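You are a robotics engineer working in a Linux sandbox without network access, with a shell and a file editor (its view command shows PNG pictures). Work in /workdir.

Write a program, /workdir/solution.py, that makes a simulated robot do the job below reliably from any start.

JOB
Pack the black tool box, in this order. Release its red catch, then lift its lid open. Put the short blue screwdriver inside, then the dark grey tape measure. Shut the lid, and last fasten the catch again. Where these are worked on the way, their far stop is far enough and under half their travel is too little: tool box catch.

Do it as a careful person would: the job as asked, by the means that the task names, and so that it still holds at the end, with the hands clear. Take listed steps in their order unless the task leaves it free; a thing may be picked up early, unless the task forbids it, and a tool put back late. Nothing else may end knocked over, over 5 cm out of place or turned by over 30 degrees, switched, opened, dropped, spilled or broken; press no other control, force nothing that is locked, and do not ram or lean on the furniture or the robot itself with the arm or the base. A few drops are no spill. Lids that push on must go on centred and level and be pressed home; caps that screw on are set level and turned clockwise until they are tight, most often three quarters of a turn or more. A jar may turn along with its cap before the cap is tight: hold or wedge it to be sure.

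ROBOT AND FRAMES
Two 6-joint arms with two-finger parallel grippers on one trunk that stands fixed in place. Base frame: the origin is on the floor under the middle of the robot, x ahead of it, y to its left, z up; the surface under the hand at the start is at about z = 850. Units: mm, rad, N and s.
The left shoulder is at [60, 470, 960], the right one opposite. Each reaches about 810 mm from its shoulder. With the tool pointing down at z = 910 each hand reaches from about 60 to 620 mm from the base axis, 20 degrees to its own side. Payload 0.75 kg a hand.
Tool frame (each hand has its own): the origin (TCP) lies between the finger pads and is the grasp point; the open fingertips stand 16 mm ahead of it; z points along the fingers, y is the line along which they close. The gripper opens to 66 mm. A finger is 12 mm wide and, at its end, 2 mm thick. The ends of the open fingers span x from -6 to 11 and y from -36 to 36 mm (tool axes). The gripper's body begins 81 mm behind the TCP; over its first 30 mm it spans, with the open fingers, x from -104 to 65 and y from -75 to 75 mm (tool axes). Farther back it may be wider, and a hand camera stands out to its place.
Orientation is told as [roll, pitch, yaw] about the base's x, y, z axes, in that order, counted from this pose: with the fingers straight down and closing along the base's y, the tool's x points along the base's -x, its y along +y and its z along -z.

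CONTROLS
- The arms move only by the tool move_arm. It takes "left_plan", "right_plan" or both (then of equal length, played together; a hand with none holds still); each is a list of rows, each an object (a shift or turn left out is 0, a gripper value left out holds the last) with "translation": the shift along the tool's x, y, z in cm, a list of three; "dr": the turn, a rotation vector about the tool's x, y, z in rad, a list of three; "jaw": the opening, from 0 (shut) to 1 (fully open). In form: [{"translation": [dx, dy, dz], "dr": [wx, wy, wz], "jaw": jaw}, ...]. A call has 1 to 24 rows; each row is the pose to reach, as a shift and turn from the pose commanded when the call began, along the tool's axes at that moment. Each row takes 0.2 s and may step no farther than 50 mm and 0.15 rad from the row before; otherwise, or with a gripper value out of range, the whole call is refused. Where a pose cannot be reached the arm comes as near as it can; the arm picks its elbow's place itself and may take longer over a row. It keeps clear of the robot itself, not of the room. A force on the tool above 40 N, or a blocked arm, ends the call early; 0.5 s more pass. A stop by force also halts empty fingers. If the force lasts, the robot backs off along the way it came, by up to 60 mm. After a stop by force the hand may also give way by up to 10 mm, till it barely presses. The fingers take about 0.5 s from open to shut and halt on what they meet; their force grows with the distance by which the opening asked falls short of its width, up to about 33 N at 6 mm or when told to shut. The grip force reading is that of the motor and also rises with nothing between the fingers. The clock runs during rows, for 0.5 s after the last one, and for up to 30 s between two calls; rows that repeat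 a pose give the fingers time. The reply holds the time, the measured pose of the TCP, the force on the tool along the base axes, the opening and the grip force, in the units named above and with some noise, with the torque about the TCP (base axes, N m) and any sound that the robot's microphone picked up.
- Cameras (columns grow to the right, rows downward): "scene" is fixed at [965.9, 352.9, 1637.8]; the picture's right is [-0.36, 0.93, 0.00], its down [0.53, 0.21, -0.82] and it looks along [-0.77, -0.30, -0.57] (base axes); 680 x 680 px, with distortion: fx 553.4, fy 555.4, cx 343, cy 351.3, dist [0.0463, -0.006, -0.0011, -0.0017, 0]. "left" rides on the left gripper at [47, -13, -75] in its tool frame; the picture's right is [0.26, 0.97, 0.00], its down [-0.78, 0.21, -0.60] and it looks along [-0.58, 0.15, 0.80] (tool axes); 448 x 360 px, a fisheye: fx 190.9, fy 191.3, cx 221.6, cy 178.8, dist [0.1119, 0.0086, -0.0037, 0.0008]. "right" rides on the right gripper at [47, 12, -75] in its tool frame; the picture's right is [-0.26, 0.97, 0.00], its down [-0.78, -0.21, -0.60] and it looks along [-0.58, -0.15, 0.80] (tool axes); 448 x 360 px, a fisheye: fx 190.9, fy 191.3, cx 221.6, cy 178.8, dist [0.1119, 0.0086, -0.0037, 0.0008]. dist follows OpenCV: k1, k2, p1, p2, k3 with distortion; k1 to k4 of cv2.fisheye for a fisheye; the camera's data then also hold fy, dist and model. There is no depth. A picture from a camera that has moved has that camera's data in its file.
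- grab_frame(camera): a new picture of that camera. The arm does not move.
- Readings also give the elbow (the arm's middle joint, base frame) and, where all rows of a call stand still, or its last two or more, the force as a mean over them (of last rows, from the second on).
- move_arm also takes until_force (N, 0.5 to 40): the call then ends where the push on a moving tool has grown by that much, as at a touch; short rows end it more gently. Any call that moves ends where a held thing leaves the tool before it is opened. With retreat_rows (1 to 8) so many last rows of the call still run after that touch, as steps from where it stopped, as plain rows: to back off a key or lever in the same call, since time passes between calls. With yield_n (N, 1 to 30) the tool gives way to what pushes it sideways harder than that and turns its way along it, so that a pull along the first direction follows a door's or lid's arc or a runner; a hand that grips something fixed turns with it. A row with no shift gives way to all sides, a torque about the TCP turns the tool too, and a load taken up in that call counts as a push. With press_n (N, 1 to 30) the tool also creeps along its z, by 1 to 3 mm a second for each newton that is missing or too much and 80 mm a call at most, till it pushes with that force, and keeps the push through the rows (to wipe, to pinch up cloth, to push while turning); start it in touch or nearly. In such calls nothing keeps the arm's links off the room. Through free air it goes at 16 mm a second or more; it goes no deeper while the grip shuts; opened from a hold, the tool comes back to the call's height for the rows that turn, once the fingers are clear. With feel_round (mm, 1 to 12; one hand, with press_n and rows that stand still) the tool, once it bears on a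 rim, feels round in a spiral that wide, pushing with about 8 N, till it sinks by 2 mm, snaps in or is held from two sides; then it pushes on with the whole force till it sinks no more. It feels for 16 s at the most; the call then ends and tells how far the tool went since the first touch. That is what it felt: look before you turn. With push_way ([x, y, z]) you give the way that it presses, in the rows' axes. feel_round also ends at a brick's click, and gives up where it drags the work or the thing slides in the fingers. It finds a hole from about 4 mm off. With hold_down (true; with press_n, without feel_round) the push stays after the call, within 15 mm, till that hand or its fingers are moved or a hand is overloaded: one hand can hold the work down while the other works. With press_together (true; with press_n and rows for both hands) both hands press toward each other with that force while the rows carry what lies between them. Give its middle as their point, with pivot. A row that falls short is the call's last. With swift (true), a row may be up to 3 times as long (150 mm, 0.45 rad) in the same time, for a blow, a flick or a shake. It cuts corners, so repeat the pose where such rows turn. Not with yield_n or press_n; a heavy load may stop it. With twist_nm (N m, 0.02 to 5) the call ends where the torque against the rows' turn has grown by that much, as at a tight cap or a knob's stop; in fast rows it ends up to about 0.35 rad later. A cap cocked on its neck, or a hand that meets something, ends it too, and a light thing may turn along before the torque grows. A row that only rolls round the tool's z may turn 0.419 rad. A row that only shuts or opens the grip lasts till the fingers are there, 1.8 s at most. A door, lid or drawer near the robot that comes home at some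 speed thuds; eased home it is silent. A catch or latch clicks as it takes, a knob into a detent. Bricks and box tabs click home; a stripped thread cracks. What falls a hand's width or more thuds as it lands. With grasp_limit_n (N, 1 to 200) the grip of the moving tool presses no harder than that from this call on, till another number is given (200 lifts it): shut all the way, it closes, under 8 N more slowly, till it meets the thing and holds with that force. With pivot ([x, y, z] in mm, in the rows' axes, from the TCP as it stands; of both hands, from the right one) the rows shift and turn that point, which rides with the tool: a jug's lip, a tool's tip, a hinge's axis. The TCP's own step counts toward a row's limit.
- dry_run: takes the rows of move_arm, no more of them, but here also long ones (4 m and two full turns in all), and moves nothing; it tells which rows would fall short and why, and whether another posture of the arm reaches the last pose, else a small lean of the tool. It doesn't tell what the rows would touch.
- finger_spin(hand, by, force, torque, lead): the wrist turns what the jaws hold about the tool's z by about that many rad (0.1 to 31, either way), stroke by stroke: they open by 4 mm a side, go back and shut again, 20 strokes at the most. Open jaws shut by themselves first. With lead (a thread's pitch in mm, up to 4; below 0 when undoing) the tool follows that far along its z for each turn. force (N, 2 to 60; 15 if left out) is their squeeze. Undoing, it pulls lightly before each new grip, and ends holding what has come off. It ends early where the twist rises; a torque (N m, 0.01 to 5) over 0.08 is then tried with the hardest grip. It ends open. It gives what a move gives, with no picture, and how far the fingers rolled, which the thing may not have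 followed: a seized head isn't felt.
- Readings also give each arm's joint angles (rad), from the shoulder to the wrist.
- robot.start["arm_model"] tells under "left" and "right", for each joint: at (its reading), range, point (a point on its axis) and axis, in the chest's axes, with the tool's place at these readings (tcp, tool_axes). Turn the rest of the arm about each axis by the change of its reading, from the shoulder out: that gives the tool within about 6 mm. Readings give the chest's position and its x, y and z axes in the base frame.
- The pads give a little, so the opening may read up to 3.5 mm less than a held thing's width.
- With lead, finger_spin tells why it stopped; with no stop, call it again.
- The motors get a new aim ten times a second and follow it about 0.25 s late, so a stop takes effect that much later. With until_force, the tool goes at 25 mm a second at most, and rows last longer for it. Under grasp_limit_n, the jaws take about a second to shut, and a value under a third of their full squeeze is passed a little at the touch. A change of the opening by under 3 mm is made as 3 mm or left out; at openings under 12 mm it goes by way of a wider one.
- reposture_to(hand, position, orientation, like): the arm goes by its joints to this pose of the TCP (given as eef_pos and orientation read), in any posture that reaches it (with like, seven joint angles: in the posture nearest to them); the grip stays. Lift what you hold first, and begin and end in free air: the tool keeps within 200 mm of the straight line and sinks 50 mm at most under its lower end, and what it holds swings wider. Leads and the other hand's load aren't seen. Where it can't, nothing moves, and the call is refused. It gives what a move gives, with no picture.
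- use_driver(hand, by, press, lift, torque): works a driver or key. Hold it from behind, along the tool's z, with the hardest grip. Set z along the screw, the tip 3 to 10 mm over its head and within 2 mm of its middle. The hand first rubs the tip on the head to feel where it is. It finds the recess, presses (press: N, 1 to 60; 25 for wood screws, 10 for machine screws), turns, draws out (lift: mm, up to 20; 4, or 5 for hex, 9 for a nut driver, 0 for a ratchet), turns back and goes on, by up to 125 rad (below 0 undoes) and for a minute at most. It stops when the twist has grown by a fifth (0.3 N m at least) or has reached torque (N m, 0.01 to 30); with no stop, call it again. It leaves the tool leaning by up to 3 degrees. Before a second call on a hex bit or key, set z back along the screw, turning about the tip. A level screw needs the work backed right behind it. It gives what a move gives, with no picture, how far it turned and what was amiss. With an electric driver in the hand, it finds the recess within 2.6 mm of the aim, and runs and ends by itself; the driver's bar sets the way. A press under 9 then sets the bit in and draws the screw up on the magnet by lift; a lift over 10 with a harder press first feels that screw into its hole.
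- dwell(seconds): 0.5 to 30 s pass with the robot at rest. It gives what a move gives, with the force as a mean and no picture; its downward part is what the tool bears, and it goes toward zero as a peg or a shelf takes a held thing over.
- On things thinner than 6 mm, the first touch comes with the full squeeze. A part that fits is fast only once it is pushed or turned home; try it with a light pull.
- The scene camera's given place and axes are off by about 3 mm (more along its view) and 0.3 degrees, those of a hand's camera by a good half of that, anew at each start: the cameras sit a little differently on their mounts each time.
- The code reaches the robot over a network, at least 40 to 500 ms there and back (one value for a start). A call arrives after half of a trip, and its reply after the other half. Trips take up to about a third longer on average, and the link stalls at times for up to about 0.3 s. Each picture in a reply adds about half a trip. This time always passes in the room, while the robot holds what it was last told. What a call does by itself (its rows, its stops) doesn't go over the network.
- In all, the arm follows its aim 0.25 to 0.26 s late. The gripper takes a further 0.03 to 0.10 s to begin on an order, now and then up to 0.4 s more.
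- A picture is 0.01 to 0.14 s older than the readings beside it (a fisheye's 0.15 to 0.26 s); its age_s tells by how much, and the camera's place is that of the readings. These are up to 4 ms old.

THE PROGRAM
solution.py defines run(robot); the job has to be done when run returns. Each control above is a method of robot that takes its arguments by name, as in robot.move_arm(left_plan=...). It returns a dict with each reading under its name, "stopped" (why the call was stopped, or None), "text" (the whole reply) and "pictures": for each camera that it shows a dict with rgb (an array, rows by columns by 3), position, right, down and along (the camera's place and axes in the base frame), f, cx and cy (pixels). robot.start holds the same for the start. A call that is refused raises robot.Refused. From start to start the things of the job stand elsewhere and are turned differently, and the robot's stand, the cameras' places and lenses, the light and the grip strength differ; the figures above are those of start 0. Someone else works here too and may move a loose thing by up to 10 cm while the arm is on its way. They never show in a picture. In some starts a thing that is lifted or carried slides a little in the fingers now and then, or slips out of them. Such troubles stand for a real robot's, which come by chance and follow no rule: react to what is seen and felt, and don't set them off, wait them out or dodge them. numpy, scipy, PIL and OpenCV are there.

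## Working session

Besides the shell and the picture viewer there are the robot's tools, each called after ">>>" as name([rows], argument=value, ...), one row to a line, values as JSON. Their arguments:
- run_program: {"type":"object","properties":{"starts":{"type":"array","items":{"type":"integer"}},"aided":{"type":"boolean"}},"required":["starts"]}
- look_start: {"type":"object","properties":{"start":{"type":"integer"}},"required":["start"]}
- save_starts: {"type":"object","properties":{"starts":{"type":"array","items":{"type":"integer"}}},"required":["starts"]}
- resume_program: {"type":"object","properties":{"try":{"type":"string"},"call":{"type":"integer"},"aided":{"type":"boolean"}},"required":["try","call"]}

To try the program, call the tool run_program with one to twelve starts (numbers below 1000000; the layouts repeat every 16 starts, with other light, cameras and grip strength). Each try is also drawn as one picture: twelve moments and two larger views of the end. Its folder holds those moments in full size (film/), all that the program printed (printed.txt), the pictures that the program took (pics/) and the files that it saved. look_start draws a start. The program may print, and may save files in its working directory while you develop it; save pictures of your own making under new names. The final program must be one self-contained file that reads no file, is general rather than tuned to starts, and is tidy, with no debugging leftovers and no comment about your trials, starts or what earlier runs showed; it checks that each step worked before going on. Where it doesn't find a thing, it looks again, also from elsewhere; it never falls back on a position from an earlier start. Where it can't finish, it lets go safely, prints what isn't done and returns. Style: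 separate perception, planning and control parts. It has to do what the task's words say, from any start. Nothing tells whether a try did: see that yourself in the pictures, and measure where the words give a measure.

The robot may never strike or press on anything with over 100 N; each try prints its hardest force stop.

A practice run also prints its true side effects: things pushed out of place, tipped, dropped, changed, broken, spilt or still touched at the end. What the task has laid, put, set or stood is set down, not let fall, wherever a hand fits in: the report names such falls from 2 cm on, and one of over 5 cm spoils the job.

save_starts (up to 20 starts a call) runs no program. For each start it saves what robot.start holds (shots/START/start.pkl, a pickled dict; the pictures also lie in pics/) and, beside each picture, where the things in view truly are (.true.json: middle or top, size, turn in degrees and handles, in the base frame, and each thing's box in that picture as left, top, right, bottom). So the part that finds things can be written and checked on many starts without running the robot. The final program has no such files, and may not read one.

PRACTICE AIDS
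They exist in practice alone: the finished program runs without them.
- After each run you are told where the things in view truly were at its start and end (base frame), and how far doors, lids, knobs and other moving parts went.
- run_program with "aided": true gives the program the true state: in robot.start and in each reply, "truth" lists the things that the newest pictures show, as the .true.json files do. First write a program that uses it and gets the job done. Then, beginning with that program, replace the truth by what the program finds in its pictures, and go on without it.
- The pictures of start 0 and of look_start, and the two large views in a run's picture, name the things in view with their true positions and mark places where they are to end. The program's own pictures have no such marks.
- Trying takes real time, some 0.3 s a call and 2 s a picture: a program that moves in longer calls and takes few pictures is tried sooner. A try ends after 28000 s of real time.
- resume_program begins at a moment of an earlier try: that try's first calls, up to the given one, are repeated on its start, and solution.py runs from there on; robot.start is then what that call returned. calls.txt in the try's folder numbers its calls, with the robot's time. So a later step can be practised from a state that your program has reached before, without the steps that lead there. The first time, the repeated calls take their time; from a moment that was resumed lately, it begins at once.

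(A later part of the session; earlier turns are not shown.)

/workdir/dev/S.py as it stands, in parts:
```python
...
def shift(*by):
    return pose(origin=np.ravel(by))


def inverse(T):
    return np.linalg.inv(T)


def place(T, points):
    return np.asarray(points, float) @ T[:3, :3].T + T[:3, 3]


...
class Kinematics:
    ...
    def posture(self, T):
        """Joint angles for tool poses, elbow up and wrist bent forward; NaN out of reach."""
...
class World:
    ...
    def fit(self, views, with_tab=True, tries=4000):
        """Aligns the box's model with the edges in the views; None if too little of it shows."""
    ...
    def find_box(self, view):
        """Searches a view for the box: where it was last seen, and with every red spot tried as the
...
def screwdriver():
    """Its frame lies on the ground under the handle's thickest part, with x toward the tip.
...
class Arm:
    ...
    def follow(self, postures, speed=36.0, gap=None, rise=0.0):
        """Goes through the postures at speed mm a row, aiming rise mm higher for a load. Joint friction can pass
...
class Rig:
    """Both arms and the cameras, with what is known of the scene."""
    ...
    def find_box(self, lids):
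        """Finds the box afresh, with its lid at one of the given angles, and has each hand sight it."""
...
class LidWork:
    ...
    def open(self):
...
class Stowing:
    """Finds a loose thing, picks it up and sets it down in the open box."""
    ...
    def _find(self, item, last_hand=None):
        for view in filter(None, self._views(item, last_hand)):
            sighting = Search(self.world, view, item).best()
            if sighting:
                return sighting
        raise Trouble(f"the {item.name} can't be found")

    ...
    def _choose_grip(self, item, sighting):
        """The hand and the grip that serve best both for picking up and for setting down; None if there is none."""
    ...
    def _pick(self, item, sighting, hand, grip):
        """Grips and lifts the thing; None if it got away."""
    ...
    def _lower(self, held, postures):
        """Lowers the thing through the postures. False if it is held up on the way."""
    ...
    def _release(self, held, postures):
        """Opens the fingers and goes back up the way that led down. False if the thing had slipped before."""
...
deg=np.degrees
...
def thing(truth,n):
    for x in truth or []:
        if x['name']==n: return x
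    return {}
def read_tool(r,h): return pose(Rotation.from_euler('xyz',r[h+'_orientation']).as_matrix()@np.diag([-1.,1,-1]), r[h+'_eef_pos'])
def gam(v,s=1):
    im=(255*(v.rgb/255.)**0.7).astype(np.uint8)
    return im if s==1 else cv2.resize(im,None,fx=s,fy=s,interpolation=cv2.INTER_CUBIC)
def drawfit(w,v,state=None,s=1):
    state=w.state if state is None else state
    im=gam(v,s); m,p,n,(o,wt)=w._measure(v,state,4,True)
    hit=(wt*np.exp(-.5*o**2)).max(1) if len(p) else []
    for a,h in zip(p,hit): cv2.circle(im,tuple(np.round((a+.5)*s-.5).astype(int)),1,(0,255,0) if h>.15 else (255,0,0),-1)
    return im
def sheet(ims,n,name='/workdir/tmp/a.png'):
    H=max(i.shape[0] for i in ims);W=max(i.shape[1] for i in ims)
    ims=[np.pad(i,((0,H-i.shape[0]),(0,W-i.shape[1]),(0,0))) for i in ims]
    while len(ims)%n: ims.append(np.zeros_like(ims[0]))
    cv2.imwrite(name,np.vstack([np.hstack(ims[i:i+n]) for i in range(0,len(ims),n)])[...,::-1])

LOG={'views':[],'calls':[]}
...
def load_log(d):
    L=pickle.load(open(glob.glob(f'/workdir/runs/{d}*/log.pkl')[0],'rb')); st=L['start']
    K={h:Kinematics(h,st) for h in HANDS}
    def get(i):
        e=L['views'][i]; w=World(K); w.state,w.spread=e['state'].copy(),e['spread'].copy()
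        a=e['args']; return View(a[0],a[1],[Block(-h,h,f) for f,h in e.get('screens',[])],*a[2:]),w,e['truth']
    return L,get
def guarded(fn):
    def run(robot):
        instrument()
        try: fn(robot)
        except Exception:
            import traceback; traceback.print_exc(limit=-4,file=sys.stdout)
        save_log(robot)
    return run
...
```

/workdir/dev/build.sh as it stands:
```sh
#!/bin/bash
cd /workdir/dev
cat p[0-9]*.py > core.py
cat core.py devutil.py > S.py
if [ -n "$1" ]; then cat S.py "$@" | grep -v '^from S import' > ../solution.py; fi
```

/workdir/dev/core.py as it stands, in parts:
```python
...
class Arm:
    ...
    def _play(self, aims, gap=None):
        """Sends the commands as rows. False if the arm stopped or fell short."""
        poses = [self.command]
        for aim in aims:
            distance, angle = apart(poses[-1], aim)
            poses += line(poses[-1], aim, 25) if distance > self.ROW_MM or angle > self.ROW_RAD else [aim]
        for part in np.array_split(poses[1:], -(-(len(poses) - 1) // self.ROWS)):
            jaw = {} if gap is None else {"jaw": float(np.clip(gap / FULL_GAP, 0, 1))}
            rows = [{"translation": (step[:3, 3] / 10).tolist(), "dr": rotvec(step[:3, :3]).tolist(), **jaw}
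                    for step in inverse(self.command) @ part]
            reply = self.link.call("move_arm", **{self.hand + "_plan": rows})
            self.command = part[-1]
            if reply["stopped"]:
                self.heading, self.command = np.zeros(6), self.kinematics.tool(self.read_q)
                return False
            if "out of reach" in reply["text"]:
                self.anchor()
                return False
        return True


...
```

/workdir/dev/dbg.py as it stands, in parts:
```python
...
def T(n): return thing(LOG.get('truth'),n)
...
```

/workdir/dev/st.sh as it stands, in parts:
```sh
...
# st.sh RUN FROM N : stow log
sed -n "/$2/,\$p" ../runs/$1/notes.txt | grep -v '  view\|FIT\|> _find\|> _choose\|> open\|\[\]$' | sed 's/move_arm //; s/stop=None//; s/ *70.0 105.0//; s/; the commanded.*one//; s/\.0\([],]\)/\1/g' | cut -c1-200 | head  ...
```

View /workdir/runs/021_start2028/film.png

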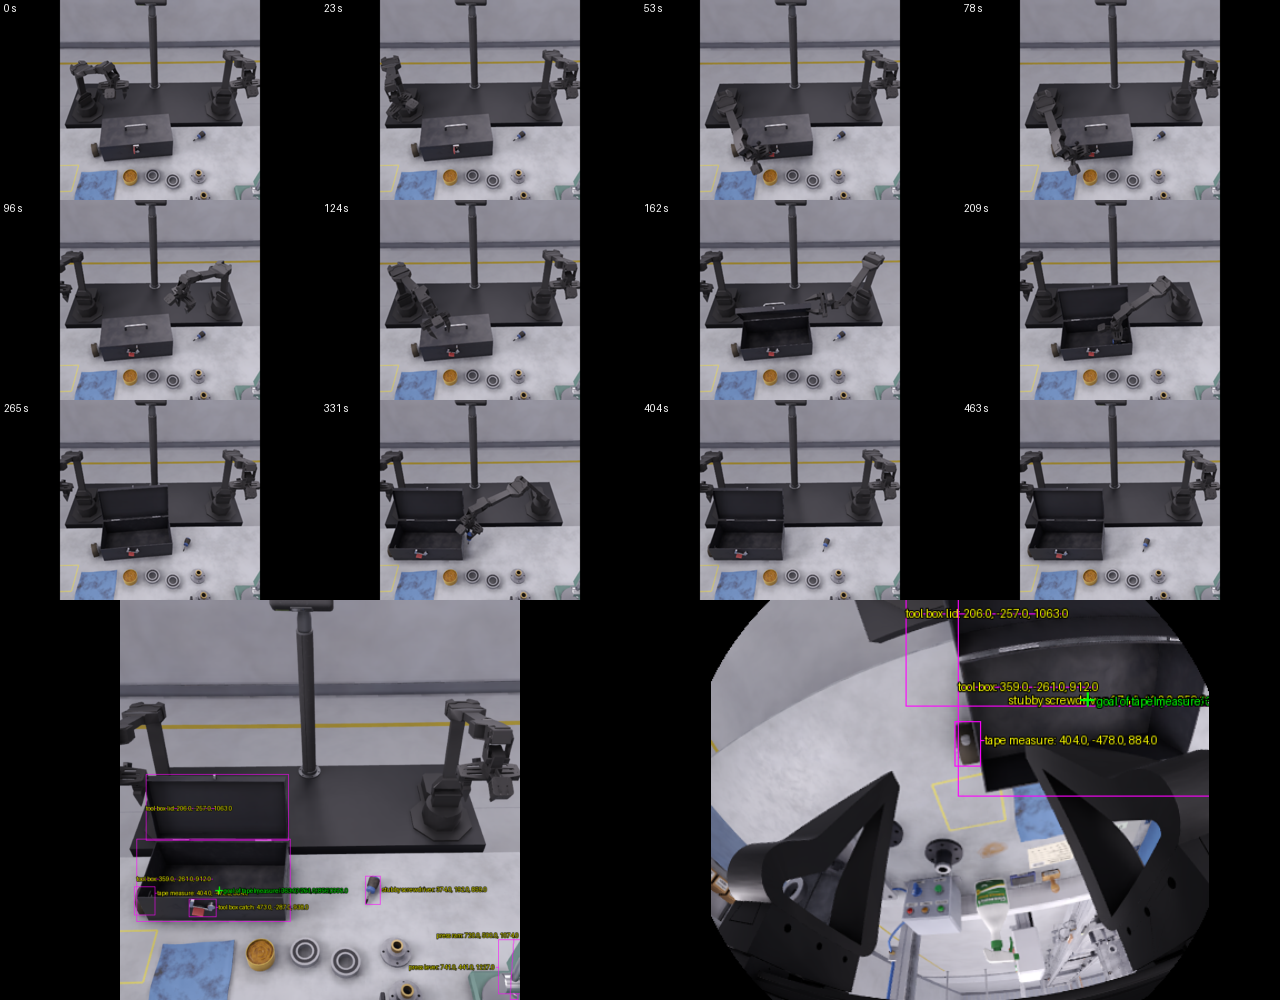

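```bash
cd /workdir/dev; sed -n '134,215p' ../runs/021_start2028/notes.txt | grep -v '^  view' | cut -c1-175 | sed 's/move_arm //; s/stop=None//; s/70.0 105.0//'; python ds.py 021_start2028 | cut -c1-150
```

```text
> _choose_grip screwdriver 
  grip ('left', 33.0, [[0.0, 0.0, -1.0], [-0.0, 0.0, 17.5]])
> _pick screwdriver  left 
  c84 l rows21 t183 pos[294.0, 306.0, 990.0] F[2.0, -0.0, 7.0] gap55.0 g0.0    
  SEE scre [298.0, 304.0, 866.0] -54.0 0 [([298.0, 310.0], -54, 33)]
  AGAIN ([298.0, 311.0], -54)
  c86 l rows4 t185 pos[292.0, 306.0, 924.0] F[2.0, 0.0, 7.0] gap55.0 g0.1    
  SEE scre [373.0, 286.0, 866.0] -64.0 0 [([373.0, 294.0], -62, 33)]
  AGAIN ([373.0, 294.0], -62)
  c88 l rows5 t188 pos[364.0, 289.0, 922.0] F[-12.0, 6.0, -3.0] gap55.0 g0.0    
  SEE scre [373.0, 286.0, 866.0] -64.0 0 [([375.0, 294.0], -64, 33)]
  AGAIN ([375.0, 294.0], -65)
  c90 l rows9 t192 pos[371.0, 290.0, 870.0] F[2.0, -2.0, 6.0] gap55.0 g0.1    
  c91 l rows2 t193 pos[369.0, 291.0, 868.0] F[4.0, -2.0, 6.0] gap55.0 g0.1    
  c92 l rows4 t195 pos[369.0, 291.0, 868.0] F[5.0, -0.0, 7.0] gap32.3 g32.5    
  c93 l rows7 t197 pos[369.0, 289.0, 938.0] F[-1.0, 0.0, -11.0] gap34.0 g32.6    
> _put 
  c94 l rows22 t202 pos[306.0, 56.0, 1032.0] F[-12.0, 20.0, -11.0] gap33.0 g33.4    
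  FIT [0.95, 64.32, 2.51] [105.0, 70.0] err [4.7, 9.1, -0.3]
> _lower  
  c96 l rows17 t207 pos[346.0, 26.0, 889.0] F[4.0, -7.0, 22.0] gap32.5 g33.2    
  c97 l rows4 t209 pos[347.0, 26.0, 888.0] F[1.0, -4.0, 28.0] gap32.5 g32.6    
  c98 l rows12 t212 pos[303.0, 54.0, 1024.0] F[1.0, -2.0, -10.0] gap32.3 g33.2    
  c99 l rows3 t213 pos[303.0, 54.0, 1026.0] F[2.0, -5.0, -8.0] gap32.3 g33.4    
  FIT [0.98, 67.43, 0.41] [105.0, 70.0] err [4.6, 10.0, -0.2]
> _lower  
  c101 l rows17 t218 pos[349.0, 27.0, 888.0] F[7.0, -13.0, 18.0] gap32.3 g32.7    
  c102 l rows4 t220 pos[350.0, 26.0, 888.0] F[5.0, -9.0, 23.0] gap32.3 g33.0    
  c103 l rows12 t223 pos[306.0, 56.0, 1030.0] F[0.0, 1.0, -10.0] gap32.1 g32.9    
  c104 l rows3 t224 pos[306.0, 56.0, 1032.0] F[6.0, -12.0, -1.0] gap32.1 g32.5    
  FIT [0.98, 65.96, 0.14] [105.0, 70.0] err [4.6, 10.0, -0.1]
> _lower  
  c106 l rows17 t229 pos[346.0, 27.0, 888.0] F[2.0, -6.0, 20.0] gap32.1 g33.3    
  c107 l rows4 t230 pos[346.0, 26.0, 888.0] F[4.0, -10.0, 26.0] gap32.1 g32.9    
  c108 l rows12 t234 pos[305.0, 56.0, 1026.0] F[-1.0, 0.0, -10.0] gap31.9 g32.8    
  c109 l rows23 t239 pos[370.0, 288.0, 939.0] F[14.0, -10.0, 1.0] gap26.2 g32.7    
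> _lower  
  c110 l rows9 t242 pos[370.0, 289.0, 873.0] F[2.0, -2.0, 0.0] gap0.0 g22.7 stop=stopped in row 8 (left hand): the held thing left the tool; the commanded pose is now
  c111 l rows4 t243 pos[373.0, 288.0, 870.0] F[2.0, -2.0, 7.0] gap0.0 g22.4    
> _release  
  c112 l rows4 t245 pos[372.0, 288.0, 869.0] F[-1.0, 0.0, 2.0] gap47.2 g0.1    
  c113 l rows6 t247 pos[368.0, 286.0, 943.0] F[0.0, 2.0, -9.0] gap47.2 g0.0    
  c114 l rows12 t250 pos[299.0, 462.0, 1189.0] F[0.0, -1.0, -9.0] gap47.2 g0.0    
> find_box 
  c116 l rows12 t259 pos[325.0, 163.0, 1143.0] F[-12.0, 14.0, -12.0] gap65.9 g0.0    
  FIT [0.97, 73.12, 1.3] [105.0, 68.7] err [3.8, 7.0, 0.0]
  c118 l rows6 t261 pos[262.0, 186.0, 1115.0] F[9.0, -9.0, 6.0] gap65.9 g0.0    
  FIT [0.95, 65.47, 0.87] [105.0, 68.3] err [3.8, 7.0, 0.0]
  c120 l rows12 t265 pos[301.0, 462.0, 1189.0] F[12.0, -0.0, 10.0] gap65.9 g0.0    
  c121 r rows12 t268 pos[371.0, -360.0, 1136.0] F[-11.0, -6.0, -8.0] gap65.5 g0.0    
  FIT [0.94, 63.6, 2.11] [105.0, 68.2] err [4.3, 7.5, 0.1]
  c123 r rows6 t270 pos[314.0, -392.0, 1107.0] F[14.0, 5.0, 6.0] gap65.5 g0.0    
  FIT [0.94, 60.78, 1.35] [105.0, 67.9] err [4.3, 7.7, 0.1]
  c125 r rows14 t274 pos[299.0, -474.0, 1182.0] F[3.0, 2.0, -4.0] gap65.5 g0.0    
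> open
> stow screwdriver
> _find screwdriver
  c126 l rows9 t277 pos[330.0, 251.0, 1120.0] F[-9.0, 8.0, -8.0] gap65.9 g0.0    
  SEE scre [349.0, 207.0, 866.0] -25.0 166 [([350.0, 216.0], -24, 33)]
> _choose_grip screwdriver 
  grip ('left', 33.0, [[0.0, 0.0, -1.0], [-0.0, 0.0, 17.5]])
> _pick screwdriver  left 
  c128 l rows6 t281 pos[340.0, 210.0, 990.0] F[3.0, -1.0, 7.0] gap55.0 g0.0    
  SEE scre [349.0, 207.0, 866.0] -25.0 166 [([350.0, 216.0], -24, 33)]
  AGAIN ([350.0, 216.0], -24)
  c130 l rows4 t284 pos[342.0, 210.0, 925.0] F[3.0, -2.0, 6.0] gap55.0 g0.1    
  SEE scre [349.0, 207.0, 866.0] -25.0 166 [([351.0, 215.0], -24, 33)]
  AGAIN ([350.0, 215.0], -24)
82   grip ('left', 33.0, [[0.0, 0.0, -1.0], [-0.0, 0.0, 17.5]]) [-19, 405, 16] yaw-59 tilt0 box[350, -98]
    STOP 110 stopped in row 8 (left hand): the held thing left the tool; the commanded p
111   _release [24, 304, 16] yaw-30 tilt166 box[350, -98] gap 0.0 39.7
126   grip ('left', 33.0, [[0.0, 0.0, -1.0], [-0.0, 0.0, 17.5]]) [24, 304, 16] yaw-30 tilt166 box[350, -98]
    STOP 137 stopped in row 9 (left hand): the force on the tool passed its limit at 40 
    STOP 138 stopped in row 4 (left hand): the force on the tool passed its limit at 40 
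    STOP 143 stopped in row 10 (left hand): the force on the tool passed its limit at 40
    STOP 144 stopped in row 10 (left hand): the force on the tool passed its limit at 40
    STOP 152 stopped in row 17 (left hand): the force on the tool passed its limit at 40
    STOP 154 stopped in row 4 (left hand): the force on the tool passed its limit at 40 
    STOP 157 stopped in row 6 (left hand): the force on the tool passed its limit at 48 
159   _release [-21, 462, 23] yaw-22 tilt157 box[363, -262] gap 31.9 65.5
```

```bash
cd /workdir/dev; cat > ih2.py <<'E'
from S import *
d,a,b,it=sys.argv[1],int(sys.argv[2]),int(sys.argv[3]),sys.argv[4]
L,get=load_log(d); calls=iter(L['calls']); name={'s':'stubby screwdriver','t':'tape measure'}[it]; h='left' if it=='s' else 'right'
if len(sys.argv)>5: h=sys.argv[5]
for l in open(f'/workdir/runs/{d}/notes.txt'):
    if l.startswith('  c'):
        r=next(calls)[2]; n=int(l.split()[0][1:])
        if a<=n<=b:
            x=thing(r['truth'],name); T=read_tool(r,h)
            if not x: print(n,'unseen'); continue
            c=np.array(x['centre'],float); p=np.array(x.get('handles',[c])[0],float)
            print(n,'tcp',T[:3,3].round(),'z',T[:3,2].round(2),'centre',c,'in tool: handle',place(inverse(T),p).round(),'centre',place(inverse(T),c).round(),'tilt',x['tilt'],'gap',r[h+'_finger_gap'])
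E
python ih2.py 021_start2028 91 111 s; python ih2.py 021_start2028 131 140 s; grep -n 'view' ../runs/021_start2028/notes.txt | sed -n '28,45p' | tr '\n' ' '
```

```text
91 tcp [369. 291. 868.] z [-0.04 -0.04 -1.  ] centre [385. 263. 866.] in tool: handle [-6.  1.  2.] centre [-32.   2.   3.] tilt 0 gap 55.0
92 tcp [369. 291. 868.] z [-0.04 -0.04 -1.  ] centre [384. 262. 866.] in tool: handle [-7.  0.  2.] centre [-33.   0.   2.] tilt 0 gap 32.3
93 tcp [369. 289. 938.] z [-0.05 -0.05 -1.  ] centre [383. 271. 907.] in tool: handle [-7.  3. 10.] centre [-22.   7.  31.] tilt 56 gap 34.0
94 tcp [ 306.   56. 1032.] z [-0.06 -0.02 -1.  ] centre [310.  61. 998.] in tool: handle [-13.   3.  17.] centre [ 6.  6. 34.] tilt 135 gap 33.0
96 tcp [346.  26. 889.] z [-0.06 -0.05 -1.  ] centre [348.  40. 865.] in tool: handle [-11.   1.  20.] centre [15.  4. 23.] tilt 169 gap 32.5
97 tcp [347.  26. 888.] z [-0.05 -0.06 -1.  ] centre [348.  39. 865.] in tool: handle [-11.  -0.  20.] centre [14.  3. 23.] tilt 169 gap 32.5
98 tcp [ 303.   54. 1024.] z [-0.07 -0.03 -1.  ] centre [306.  56. 989.] in tool: handle [-14.   2.  16.] centre [ 2.  5. 35.] tilt 132 gap 32.3
99 tcp [ 303.   54. 1026.] z [-0.07 -0.03 -1.  ] centre [306.  57. 990.] in tool: handle [-14.   2.  16.] centre [ 3.  5. 36.] tilt 131 gap 32.3
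101 tcp [349.  27. 888.] z [-0.05 -0.05 -1.  ] centre [350.  39. 863.] in tool: handle [-12.   1.  20.] centre [13.  3. 24.] tilt 165 gap 32.3
102 tcp [350.  26. 888.] z [-0.05 -0.06 -1.  ] centre [350.  38. 863.] in tool: handle [-12.   1.  20.] centre [13.  3. 24.] tilt 166 gap 32.3
103 tcp [ 306.   56. 1030.] z [-0.07 -0.03 -1.  ] centre [308.  57. 995.] in tool: handle [-16.   2.  16.] centre [ 2.  5. 35.] tilt 131 gap 32.1
104 tcp [ 306.   56. 1032.] z [-0.06 -0.03 -1.  ] centre [308.  57. 997.] in tool: handle [-15.   2.  15.] centre [ 2.  5. 35.] tilt 130 gap 32.1
106 tcp [346.  27. 888.] z [-0.05 -0.05 -1.  ] centre [345.  38. 863.] in tool: handle [-13.   0.  20.] centre [12.  2. 25.] tilt 164 gap 32.1
107 tcp [346.  26. 888.] z [-0.05 -0.05 -1.  ] centre [346.  37. 863.] in tool: handle [-13.   0.  20.] centre [12.  2. 24.] tilt 165 gap 32.1
108 tcp [ 305.   56. 1026.] z [-0.07 -0.02 -1.  ] centre [306.  57. 991.] in tool: handle [-16.   2.  15.] centre [ 2.  4. 35.] tilt 131 gap 31.9
109 tcp [370. 288. 939.] z [-0.04 -0.05 -1.  ] centre [392. 251. 918.] in tool: handle [-24.   2.   3.] centre [-42.   4.  22.] tilt 45 gap 26.2
110 tcp [370. 289. 873.] z [-0.03 -0.05 -1.  ] centre [372. 196. 859.] in tool: handle [-62. -56.  12.] centre [-83. -41.  19.] tilt 166 gap 0.0
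111 tcp [373. 288. 870.] z [-0.02 -0.06 -1.  ] centre [372. 196. 859.] in tool: handle [-60. -59.  10.] centre [-80. -43.  17.] tilt 166 gap 0.0
132 tcp [345. 210. 868.] z [-0.05 -0.04 -1.  ] centre [372. 196. 859.] in tool: handle [-5. -1.  2.] centre [-31.  -2.   8.] tilt 166 gap 55.0
133 tcp [344. 210. 868.] z [-0.04 -0.04 -1.  ] centre [372. 195. 859.] in tool: handle [-6. -2.  2.] centre [-31.  -3.   8.] tilt 166 gap 32.3
134 tcp [343. 209. 936.] z [-0.06 -0.04 -1.  ] centre [357. 204. 901.] in tool: handle [-10.  -0.  10.] centre [-17.   3.  34.] tilt 106 gap 33.8
135 tcp [ 311.   61. 1025.] z [-0.06 -0.01 -1.  ] centre [317.  57. 989.] in tool: handle [-11.  -1.  10.] centre [-9.  2. 36.] tilt 86 gap 33.6
137 tcp [ 321.   29. 1012.] z [-0.02 -0.11 -0.99] centre [320.  27. 979.] in tool: handle [-12.  -2.  12.] centre [ 1.  1. 33.] tilt 61 gap 33.4
138 tcp [ 322.   29. 1012.] z [-0.02 -0.11 -0.99] centre [319.  28. 980.] in tool: handle [-13.  -3.  12.] centre [ 3.  1. 32.] tilt 56 gap 33.2
139 tcp [ 321.   29. 1012.] z [-0.01 -0.11 -0.99] centre [319.  29. 980.] in tool: handle [-12.  -2.  12.] centre [ 4.  1. 32.] tilt 57 gap 33.2
140 tcp [ 301.   54. 1035.] z [-0.06 -0.04 -1.  ] centre [ 298.   56. 1004.] in tool: handle [-13.  -2.  11.] centre [ 3.  2. 31.] tilt 52 gap 33.2
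132:  view 27 left 138:  view 28 left 142:  view 29 left 146:  view 30 left 155:  view 31 left 162:  view 32 left 169:  view 33 left 184:  view 34 scene 186:  view 35 left 189:  view 36 left 193:  view 37 right 196:  view 38 right 203:  view 39 left 209:  view 40 left 213:  view 41 left 221:  view 42 left 230:  view 43 left 240:  view 44 left 
```

```bash
cd /workdir/dev; cat > sw.py <<'E'
from S import *
import os
# in-hand pose of the things after the lift and over the box
for d in sorted(sum([glob.glob('/workdir/runs/'+p) for p in sys.argv[1:]],[])):
    L=pickle.load(open(d+'/log.pkl','rb')); calls=iter(L['calls']); name=None; out=[]; hist=[]
    for l in open(d+'/notes.txt'):
        if l.startswith('> stow'): name='stubby screwdriver' if 'screw' in l else 'tape measure'
        if l.startswith('  grip'): h='left' if 'left' in l else 'right'
        if l.startswith('  c'):
            r=next(calls)[2]; x=thing(r.get('truth'),name) if name else None
            if x and 'h' in dir():
                T=inverse(read_tool(r,h)); c=place(T,x['centre']); p=place(T,x.get('handles',[x['centre']])[0])
                hist.append((p,c,r[h+'_grip_force']))
        if l.startswith(('> _put','> _lower ')) and len(hist)>2:
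            if l.startswith('> _put'): ref=hist[-2]; out.append(f"| {name[:2]} g{ref[2]:.0f} at{ref[0][[0,2]].round().astype(int).tolist()}")
            p,c,_=hist[-1]; a=lambda p,c: np.arctan2(*(c-p)[[2,0]])
            out.append(f"d{np.linalg.norm(p-ref[0]):.0f}" + (f"/{abs((deg(a(p,c)-a(*ref[:2]))+180)%360-180):.0f}°" if name[0]=='s' else f"/c{np.linalg.norm(c-ref[1]):.0f}"))
    print(os.path.basename(d),*out)
E
python sw.py '018*' '019*' '021*'; python - <<'E'
import sys; sys.path.insert(0,'/workdir/dev')
from S import *
L,get=load_log('021_start2028'); L2,get2=load_log('021_start2012')
ims=[gam(get(i)[0]) for i in (30,31,42)]
sheet(ims,3)
E
```

```text
018_start38 | st g24 at[0, 4] d1/0° d7/2° | ta g24 at[4, 9] d1/c1 d4/c4
018_start42 | st g32 at[2, 6] d1/2° d6/2° | ta g33 at[-7, 10] d1/c1 d3/c3
018_start43 | st g27 at[-5, 11] d1/2° d5/1° | ta g28 at[2, 14] d1/c1 d5/c5
019_start64 | st g27 at[3, 1] d2/1° d7/2° | ta g28 at[4, 17] d0/c0 d3/c3
019_start65 | st g33 at[1, 3] d2/0° d5/2° | ta g33 at[-1, 22] d3/c3 d7/c7
019_start66 | st g33 at[-4, 13] d1/3° d6/1° | ta g33 at[3, 8] d1/c1 d2/c2
019_start67 | st g23 at[1, 1] d2/2° d4/0° | ta g23 at[3, 10] d3/c3 d7/c7
019_start68 | st g33 at[-6, 1] d1/0° d3/2° | ta g34 at[3, 9] d2/c2 d5/c5
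019_start69 | st g33 at[-1, 1] d1/1° d3/1° | ta g33 at[0, 9] d1/c1 d6/c6
021_start2004 | st g30 at[-5, 2] d1/0° d2/0° | ta g30 at[5, 11] d2/c2 d5/c5
021_start2005 | st g33 at[0, 1] d0/0° d3/1° | ta g33 at[-3, 9] d1/c1 d5/c5
021_start2006 | st g20 at[4, 2] d1/0° d8/2° | ta g20 at[-1, 12] d2/c2 d4/c4
021_start2007 | st g33 at[1, 8] d1/0° d2/2° | ta g33 at[7, 8] d2/c2 d5/c5
021_start2012 | st g33 at[-3, 2] d2/0° d4/3° | ta g33 at[1, 11] d3/c3 d5/c5
021_start2013 | st g33 at[3, 2] d1/2° d2/1° | ta g33 at[-6, 10] d2/c2 d5/c5
021_start2014 | st g33 at[-4, 1] d2/1° d2/1° | ta g33 at[4, 9] d1/c1 d3/c3
021_start2015 | st g33 at[-3, 5] d2/3° d5/4° | ta g33 at[-1, 11] d1/c1 d3/c3
021_start2016 | st g24 at[3, 2] d2/3° d7/4° | ta g24 at[2, 17] d1/c1 d2/c2
021_start2027 | st g28 at[-5, 9] d1/1° d5/1° | ta g28 at[1, 16] d5/c5 d9/c9
021_start2028 | st g32 at[-7, 2] d8/55° d16/135° d16/131° d16/129° d18/45° | st g33 at[-6, 2] d9/60° d10/81° d13/114° d9/75° d7/75°
021_start2029 | st g22 at[-2, 4] d1/3° d3/1° | ta g22 at[-5, 10] d2/c2 d3/c3
```

View /workdir/tmp/a.png

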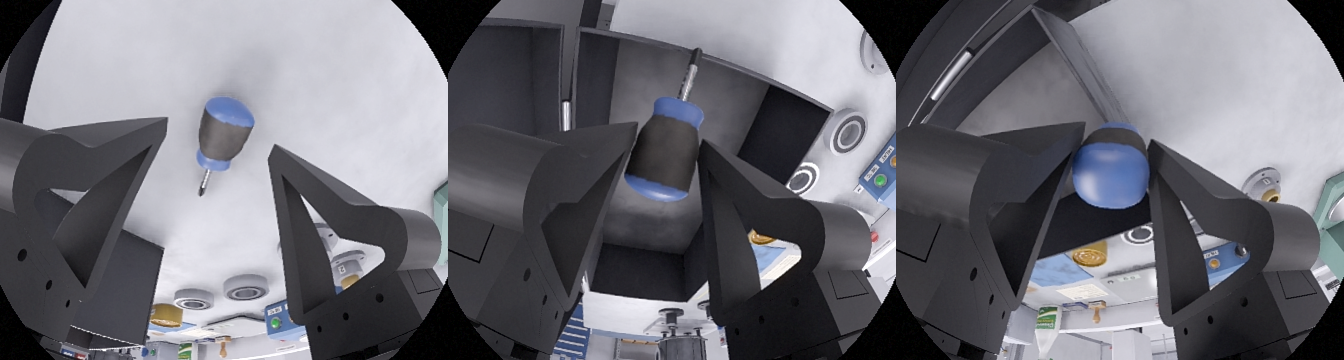

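```bash
cd /workdir/dev; cat > e8.py <<'E'
from S import *
def run(robot):
    rig=Rig(robot); rig.find_box((0,)); st=Stowing(rig); item=screwdriver(); name='stubby screwdriver'
    for dx in (0,-5,5,9,-9,0,5,9):
        s=st._find(item,'left' if dx or 'seen' in LOG else None); LOG['seen']=1
        h,g=st._choose_grip(item,s); m=shift(dx,0,0); g=g._replace(entry=m@g.entry,pick=m@g.pick,hold=m@g.hold)
        held=st._pick(item,s,h,g); arm=rig.arms[h]
        def state():
            r=rig.link.reply; x=thing(r['truth'],name); T=inverse(read_tool(r,h))
            if not x: return None
            v=np.subtract(x['centre'],x['handles'][0])
            return place(T,x['handles'][0])[[0,2]].round().tolist(), round(deg(np.arcsin(-v[2]/np.linalg.norm(v)))), arm.gap
        if not held: print(dx,'missed'); continue
        a=state(); up=arm.kinematics.posture(shift(0,0,90)@arm.tool); arm.follow([up],15); b=state()
        arm.follow([held.lift[1]],15); c=state()
        print(dx,'tipdir',round(g.hold[0,0]),a,b,c)
        st._lower(held,held.lift[::-1]); st._release(held,held.lift[::-1])
run=guarded(run)
E
./build.sh e8.py
```

```text
(no output)
```

>>> run_program(starts=[2028,2012], aided=true)

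```text
start 2028: the program ran to its end; ended at 40 s after 19 calls; force stops 0; side effects: none; picture: runs/022_start2028/film.png
truly, at the start (base frame, mm): tool box catch middle [465.0, -96.0, 961.0], turned to 0.0 degrees (shut 0.0, open 70.0); tool box lid middle [354.0, -97.0, 996.0], turned to -0.0 degrees (shut 0.0, open 105.0); stubby screwdriver middle [313.0, 283.0, 866.0], turned -54.0 degrees; tool box middle [350.0, -97.0, 912.0], turned -175.0 degrees; tape measure middle [407.0, -347.0, 883.0], turned -162.0 degrees; press ram middle [720.0, 500.0, 1074.0], slid to -0.0 (shut 0.0, open 42.0); grease tin middle [580.0, -125.0, 869.0], turned -90.0 degrees; press lever middle [741.0, 441.0, 1227.0], turned to -0.0 degrees (shut 0.0, open 95.0)
truly, at the end (base frame, mm): tool box catch middle [465.0, -96.0, 961.0], turned to 0.0 degrees (shut 0.0, open 70.0); tool box lid middle [354.0, -97.0, 996.0], turned to -0.0 degrees (shut 0.0, open 105.0); stubby screwdriver middle [313.0, 283.0, 866.0], turned -54.0 degrees; tool box middle [350.0, -97.0, 912.0], turned -175.0 degrees; tape measure middle [407.0, -347.0, 883.0], turned -162.0 degrees; press ram middle [720.0, 500.0, 1074.0], slid to -0.0 (shut 0.0, open 42.0); press lever middle [741.0, 441.0, 1227.0], turned to -0.0 degrees (shut 0.0, open 95.0)
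truly, parts that move: tool box catch turns from 0 (shut) to 70 (open) degrees: 0 at the start, 0 to 0 on the way, 0 at the end; tool box lid turns from 0 (shut) to 105 (open) degrees: -0 at the start, -0 to -0 on the way, -0 at the end; press ram slides from 0 (shut) to 42 (open) mm: -0 at the start, -0 to -0 on the way, -0 at the end; press lever turns from 0 (shut) to 95 (open) degrees: -0 at the start, -0 to -0 on the way, -0 at the end; bronze bush of cover one slides from 0 (shut) to 14 (open) mm: 0 at the start, 0 to 0 on the way, 0 at the end; bronze bush of cover two slides from 0 (shut) to 14 (open) mm: 0 at the start, 0 to 0 on the way, 0 at the end; right bench drawer slides from 0 (shut) to 380 (open) mm: 0 at the start, 0 to 0 on the way, 0 at the end; left bench drawer slides from 0 (shut) to 380 (open) mm: 0 at the start, 0 to 0 on the way, 0 at the end
Traceback (most recent call last):
  File "solution.py", line 1986, in run
    try: fn(robot)
         ~~^^^^^^^
  File "solution.py", line 2005, in run
    h,g=st._choose_grip(item,s); m=shift(dx,0,0); g=g._replace(entry=m@g.entry,pick=m@g.pick,hold=m@g.hold)
    ^^^
TypeError: cannot unpack non-iterable NoneType object

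start 2012: the program ran to its end; ended at 40 s after 19 calls; force stops 0; side effects: none; picture: runs/022_start2012/film.png
truly, at the start (base frame, mm): tool box catch middle [465.0, -96.0, 961.0], turned to 0.0 degrees (shut 0.0, open 70.0); tool box lid middle [354.0, -97.0, 996.0], turned to -0.0 degrees (shut 0.0, open 105.0); stubby screwdriver middle [313.0, 283.0, 866.0], turned -54.0 degrees; tool box middle [350.0, -97.0, 912.0], turned -175.0 degrees; tape measure middle [407.0, -347.0, 883.0], turned -162.0 degrees; press ram middle [720.0, 500.0, 1074.0], slid to -0.0 (shut 0.0, open 42.0); press lever middle [741.0, 441.0, 1227.0], turned to -0.0 degrees (shut 0.0, open 95.0)
truly, at the end (base frame, mm): tool box catch middle [465.0, -96.0, 961.0], turned to 0.0 degrees (shut 0.0, open 70.0); tool box lid middle [354.0, -97.0, 996.0], turned to -0.0 degrees (shut 0.0, open 105.0); stubby screwdriver middle [313.0, 283.0, 866.0], turned -54.0 degrees; tool box middle [350.0, -97.0, 912.0], turned -175.0 degrees; tape measure middle [407.0, -347.0, 883.0], turned -162.0 degrees; press ram middle [720.0, 500.0, 1074.0], slid to -0.0 (shut 0.0, open 42.0)
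truly, parts that move: tool box catch turns from 0 (shut) to 70 (open) degrees: 0 at the start, 0 to 0 on the way, 0 at the end; tool box lid turns from 0 (shut) to 105 (open) degrees: -0 at the start, -0 to -0 on the way, -0 at the end; press ram slides from 0 (shut) to 42 (open) mm: -0 at the start, -0 to -0 on the way, -0 at the end; press lever turns from 0 (shut) to 95 (open) degrees: -0 at the start, -0 to -0 on the way, -0 at the end; bronze bush of cover one slides from 0 (shut) to 14 (open) mm: 0 at the start, 0 to 0 on the way, 0 at the end; right bench drawer slides from 0 (shut) to 380 (open) mm: 0 at the start, 0 to 0 on the way, 0 at the end; bronze bush of cover two slides from 0 (shut) to 14 (open) mm: 0 at the start, 0 to 0 on the way, 0 at the end; left bench drawer slides from 0 (shut) to 380 (open) mm: 0 at the start, 0 to 0 on the way, 0 at the end
Traceback (most recent call last):
  File "solution.py", line 1986, in run
    try: fn(robot)
         ~~^^^^^^^
  File "solution.py", line 2005, in run
    h,g=st._choose_grip(item,s); m=shift(dx,0,0); g=g._replace(entry=m@g.entry,pick=m@g.pick,hold=m@g.hold)
    ^^^
TypeError: cannot unpack non-iterable NoneType object
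```

```bash
cd /workdir/dev; sed -i 's/^def run(robot):/Stowing._stow_stroke=lambda *a,**k: Stroke(0,None,None)\ndef run(robot):/' e8.py; ./build.sh e8.py
```

```text
(no output)
```

>>> run_program(starts=[2028,2012], aided=true)

```text
start 2028: the program ran to its end; ended at 220 s after 119 calls; force stops 0; side effects: none; picture: runs/023_start2028/film.png
truly, at the start (base frame, mm): tool box catch middle [465.0, -96.0, 961.0], turned to 0.0 degrees (shut 0.0, open 70.0); tool box lid middle [354.0, -97.0, 996.0], turned to -0.0 degrees (shut 0.0, open 105.0); stubby screwdriver middle [313.0, 283.0, 866.0], turned -54.0 degrees; tool box middle [350.0, -97.0, 912.0], turned -175.0 degrees; tape measure middle [407.0, -347.0, 883.0], turned -162.0 degrees; press ram middle [720.0, 500.0, 1074.0], slid to -0.0 (shut 0.0, open 42.0); grease tin middle [580.0, -125.0, 869.0], turned -90.0 degrees; press lever middle [741.0, 441.0, 1227.0], turned to -0.0 degrees (shut 0.0, open 95.0)
truly, at the end (base frame, mm): tool box catch middle [465.0, -96.0, 961.0], turned to 0.0 degrees (shut 0.0, open 70.0); tool box lid middle [354.0, -97.0, 996.0], turned to -0.0 degrees (shut 0.0, open 105.0); stubby screwdriver middle [305.0, 270.0, 866.0], turned -34.0 degrees; tool box middle [350.0, -97.0, 912.0], turned -175.0 degrees; tape measure middle [407.0, -347.0, 883.0], turned -162.0 degrees; left bench drawer middle [379.0, 382.0, 715.0], slid to 0.0 (shut 0.0, open 380.0); bronze bush of cover one middle [570.0, 245.0, 884.0], slid to 0.0 (shut 0.0, open 14.0); bearing cover middle [570.0, 245.0, 865.0], turned -90.0 degrees; ball bearing middle [600.0, 105.0, 859.0], turned -90.0 degrees; bronze bush of cover two middle [690.0, 255.0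, 884.0], slid to 0.0 (shut 0.0, open 14.0); bearing cover middle [690.0, 255.0, 865.0], turned -90.0 degrees; ball bearing middle [570.0, -5.0, 859.0], turned -90.0 degrees; right bench drawer middle [378.0, -68.0, 715.0], slid to 0.0 (shut 0.0, open 380.0); heater switch middle [717.0, 190.0, 890.0], turned to 0.0 degrees (shut 0.0, open 90.0)
truly, parts that move: tool box catch turns from 0 (shut) to 70 (open) degrees: 0 at the start, 0 to 0 on the way, 0 at the end; tool box lid turns from 0 (shut) to 105 (open) degrees: -0 at the start, -0 to -0 on the way, -0 at the end; press ram slides from 0 (shut) to 42 (open) mm: -0 at the start, -0 to -0 on the way, -0 at the end; press lever turns from 0 (shut) to 95 (open) degrees: -0 at the start, -0 to -0 on the way, -0 at the end; bronze bush of cover one slides from 0 (shut) to 14 (open) mm: 0 at the start, 0 to 0 on the way, 0 at the end; bronze bush of cover two slides from 0 (shut) to 14 (open) mm: 0 at the start, 0 to 0 on the way, 0 at the end; right bench drawer slides from 0 (shut) to 380 (open) mm: 0 at the start, 0 to 0 on the way, 0 at the end; left bench drawer slides from 0 (shut) to 380 (open) mm: 0 at the start, 0 to 0 on the way, 0 at the end
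0 missed
-5 tipdir -1 ([-14.0, 6.0], 0, 33.6) ([-14.0, 5.0], 0, 33.6) ([-14.0, 4.0], 0, 33.0)
5 tipdir -1 ([-3.0, 3.0], 0, 33.4) ([-2.0, 3.0], 0, 33.4) ([-2.0, 3.0], 0, 33.4)
9 tipdir -1 ([1.0, 6.0], 0, 33.8) ([1.0, 6.0], 0, 33.8) ([1.0, 6.0], -2, 33.8)
-9 tipdir -1 ([-18.0, 4.0], 0, 32.3) ([-18.0, 4.0], 0, 32.3) ([-18.0, 4.0], -2, 32.3)
0 tipdir -1 ([-9.0, 4.0], 0, 33.0) ([-9.0, 3.0], 2, 33.0) ([-9.0, 3.0], 0, 33.0)
5 tipdir -1 ([-2.0, 4.0], 0, 33.6) ([-3.0, 5.0], 0, 33.6) ([-2.0, 4.0], 0, 33.6)
9 tipdir -1 ([2.0, 4.0], 0, 33.6) ([2.0, 5.0], 0, 33.6) ([2.0, 5.0], 0, 33.6)

start 2012: the program ran to its end; ended at 231 s after 124 calls; force stops 0; side effects: none; picture: runs/023_start2012/film.png
truly, at the start (base frame, mm): tool box catch middle [465.0, -96.0, 961.0], turned to 0.0 degrees (shut 0.0, open 70.0); tool box lid middle [354.0, -97.0, 996.0], turned to -0.0 degrees (shut 0.0, open 105.0); stubby screwdriver middle [313.0, 283.0, 866.0], turned -54.0 degrees; tool box middle [350.0, -97.0, 912.0], turned -175.0 degrees; tape measure middle [407.0, -347.0, 883.0], turned -162.0 degrees; press ram middle [720.0, 500.0, 1074.0], slid to -0.0 (shut 0.0, open 42.0); press lever middle [741.0, 441.0, 1227.0], turned to -0.0 degrees (shut 0.0, open 95.0)
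truly, at the end (base frame, mm): tool box catch middle [465.0, -96.0, 961.0], turned to 0.0 degrees (shut 0.0, open 70.0); tool box lid middle [354.0, -97.0, 996.0], turned to -0.0 degrees (shut 0.0, open 105.0); stubby screwdriver middle [320.0, 283.0, 866.0], turned -41.0 degrees; tool box middle [350.0, -97.0, 912.0], turned -175.0 degrees; tape measure middle [407.0, -347.0, 883.0], turned -162.0 degrees; left bench drawer middle [379.0, 382.0, 715.0], slid to 0.0 (shut 0.0, open 380.0); bronze bush of cover one middle [570.0, 245.0, 884.0], slid to 0.0 (shut 0.0, open 14.0); bearing cover middle [570.0, 245.0, 865.0], turned -90.0 degrees; ball bearing middle [600.0, 105.0, 859.0], turned -90.0 degrees; bronze bush of cover two middle [690.0, 255.0, 884.0], slid to 0.0 (shut 0.0, open 14.0); bearing cover middle [690.0, 255.0, 865.0], turned -90.0 degrees; ball bearing middle [570.0, -5.0, 859.0], turned -90.0 degrees; right bench drawer middle [378.0, -68.0, 715.0], slid to 0.0 (shut 0.0, open 380.0); heater switch middle [717.0, 190.0, 890.0], turned to 0.0 degrees (shut 0.0, open 90.0)
truly, parts that move: tool box catch turns from 0 (shut) to 70 (open) degrees: 0 at the start, 0 to 0 on the way, 0 at the end; tool box lid turns from 0 (shut) to 105 (open) degrees: -0 at the start, -0 to -0 on the way, -0 at the end; press ram slides from 0 (shut) to 42 (open) mm: -0 at the start, -0 to -0 on the way, -0 at the end; press lever turns from 0 (shut) to 95 (open) degrees: -0 at the start, -0 to -0 on the way, -0 at the end; bronze bush of cover one slides from 0 (shut) to 14 (open) mm: 0 at the start, 0 to 0 on the way, 0 at the end; right bench drawer slides from 0 (shut) to 380 (open) mm: 0 at the start, 0 to 0 on the way, 0 at the end; bronze bush of cover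 two slides from 0 (shut) to 14 (open) mm: 0 at the start, 0 to 0 on the way, 0 at the end; left bench drawer slides from 0 (shut) to 380 (open) mm: 0 at the start, 0 to 0 on the way, 0 at the end
0 tipdir -1 ([-4.0, 2.0], -2, 32.5) ([-5.0, 1.0], 0, 32.5) ([-5.0, 1.0], 0, 32.5)
-5 tipdir -1 ([-11.0, 2.0], -2, 32.0) ([-10.0, 2.0], 0, 32.0) ([-10.0, 2.0], -2, 32.0)
5 tipdir -1 ([-1.0, 1.0], 0, 32.5) ([-0.0, 1.0], 0, 32.5) ([0.0, 1.0], 0, 32.5)
9 tipdir -1 ([3.0, 1.0], -2, 32.2) ([3.0, 2.0], 0, 32.2) ([3.0, 1.0], 0, 32.2)
-9 tipdir -1 ([-17.0, 2.0], -2, 31.8) ([-17.0, 1.0], 0, 31.8) ([-16.0, 1.0], 0, 31.8)
0 tipdir -1 ([-4.0, 2.0], 0, 32.5) ([-4.0, 2.0], 0, 32.5) ([-3.0, 2.0], 0, 32.5)
5 tipdir -1 ([1.0, 1.0], 0, 32.2) ([0.0, 1.0], 0, 32.2) ([-0.0, 1.0], 0, 32.2)
9 tipdir -1 ([4.0, 2.0], -2, 32.2) ([4.0, 1.0], 0, 32.2) ([4.0, 1.0], -2, 32.2)
```

```bash
cd /workdir/dev; sed -n '/> _push 70/,/> _raise_handle/p' ../runs/021_start2012/notes.txt | cut -c1-150 | sed 's/move_arm //; s/stop=None//'; sed -n '/> _pick/,/> _pick/p' ../runs/023_start2028/notes.txt | head -16 | cut -c1-150 | sed 's/move_arm //; s/stop=None//' | tail -8; for f in ../runs/01[2-9]*/notes.txt ../runs/021*/notes.txt; do awk '/^> /{s=$2} /FIT/{if(s=="_put"||s=="_lower")print $2}' $f; done | tr -d '[,' | sort | awk '{a[NR]=$1} END{print NR; for(i=1;i<=14;i++)printf "%s ",a[i]; print a[int(NR/2)], a[NR]}'; python - <<'E'
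import sys; sys.path.insert(0,'/workdir/dev')
from S import *
L,get=load_log('021_start2012'); ims=[]
for i in (28,11):
    v,w,t=get(i); f=w.fit([v]); ims.append(drawfit(w,v,f.state))
L,get=load_log('021_start2028'); v,w,t=get(9); f=w.fit([v]); ims.append(drawfit(w,v,f.state))
sheet(ims,3)
E
```

```text
> _push 70
  c21 r rows15 t44 pos[488.0, -117.0, 970.0] F[-12.0, -8.0, 0.0] gap44.0 g0.1    0.0 -0.0
  view 9 right
  FIT [0.8, 79.26, 1.87] [-0.0, -3.0] err [2.1, 3.7, -0.1]
  c23 r rows6 t47 pos[478.0, -94.0, 945.0] F[-23.0, -12.0, -2.0] gap44.0 g0.1    0.0 -0.0
  c24 r rows19 t52 pos[482.0, -140.0, 931.0] F[5.0, 5.0, 8.0] gap44.8 g2.4    66.1 -0.0
  c25 r rows2 t53 pos[482.0, -141.0, 929.0] F[11.0, 8.0, 14.0] gap45.2 g4.7    70.0 -0.0
  c26 r rows7 t55 pos[491.0, -159.0, 958.0] F[24.0, 11.0, 2.0] gap44.0 g0.1    70.0 -0.0
> _measure right
  view 10 right
  FIT [0.74, 42.37, 0.72] [-0.0, -3.0] err [2.9, 4.3, 0.2]
  CATCH est 67.0 true 70.0
> open
> _take_handle right 25
  c28 r rows16 t59 pos[353.0, -135.0, 1071.0] F[13.0, 11.0, 7.0] gap40.0 g0.0   ['heard: thud'] 70.0 -0.0
  view 11 right
  FIT [0.68, 30.9, 4.02] [-0.0, 67.0] err [14.0, 0.5, 1.6]
  FIT [0.82, 47.8, 2.26] [0.0, 67.0] err [1.0, 3.2, -0.2]
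  c30 r rows8 t62 pos[342.0, -116.0, 1032.0] F[1.0, 0.0, 6.0] gap40.0 g0.2    70.0 -0.0
  c31 r rows2 t64 pos[342.0, -115.0, 1026.0] F[-7.0, -7.0, -3.0] gap40.0 g0.0    70.0 -0.0
  c32 r rows4 t65 pos[344.0, -115.0, 1026.0] F[-5.0, -6.0, 0.0] gap9.0 g33.3    70.0 -0.0
> _raise_handle right 
130
0.24 0.24 0.38 0.39 0.39 0.51 0.59 0.59 0.78 0.79 0.82 0.83 0.83 0.84 0.96 None
```

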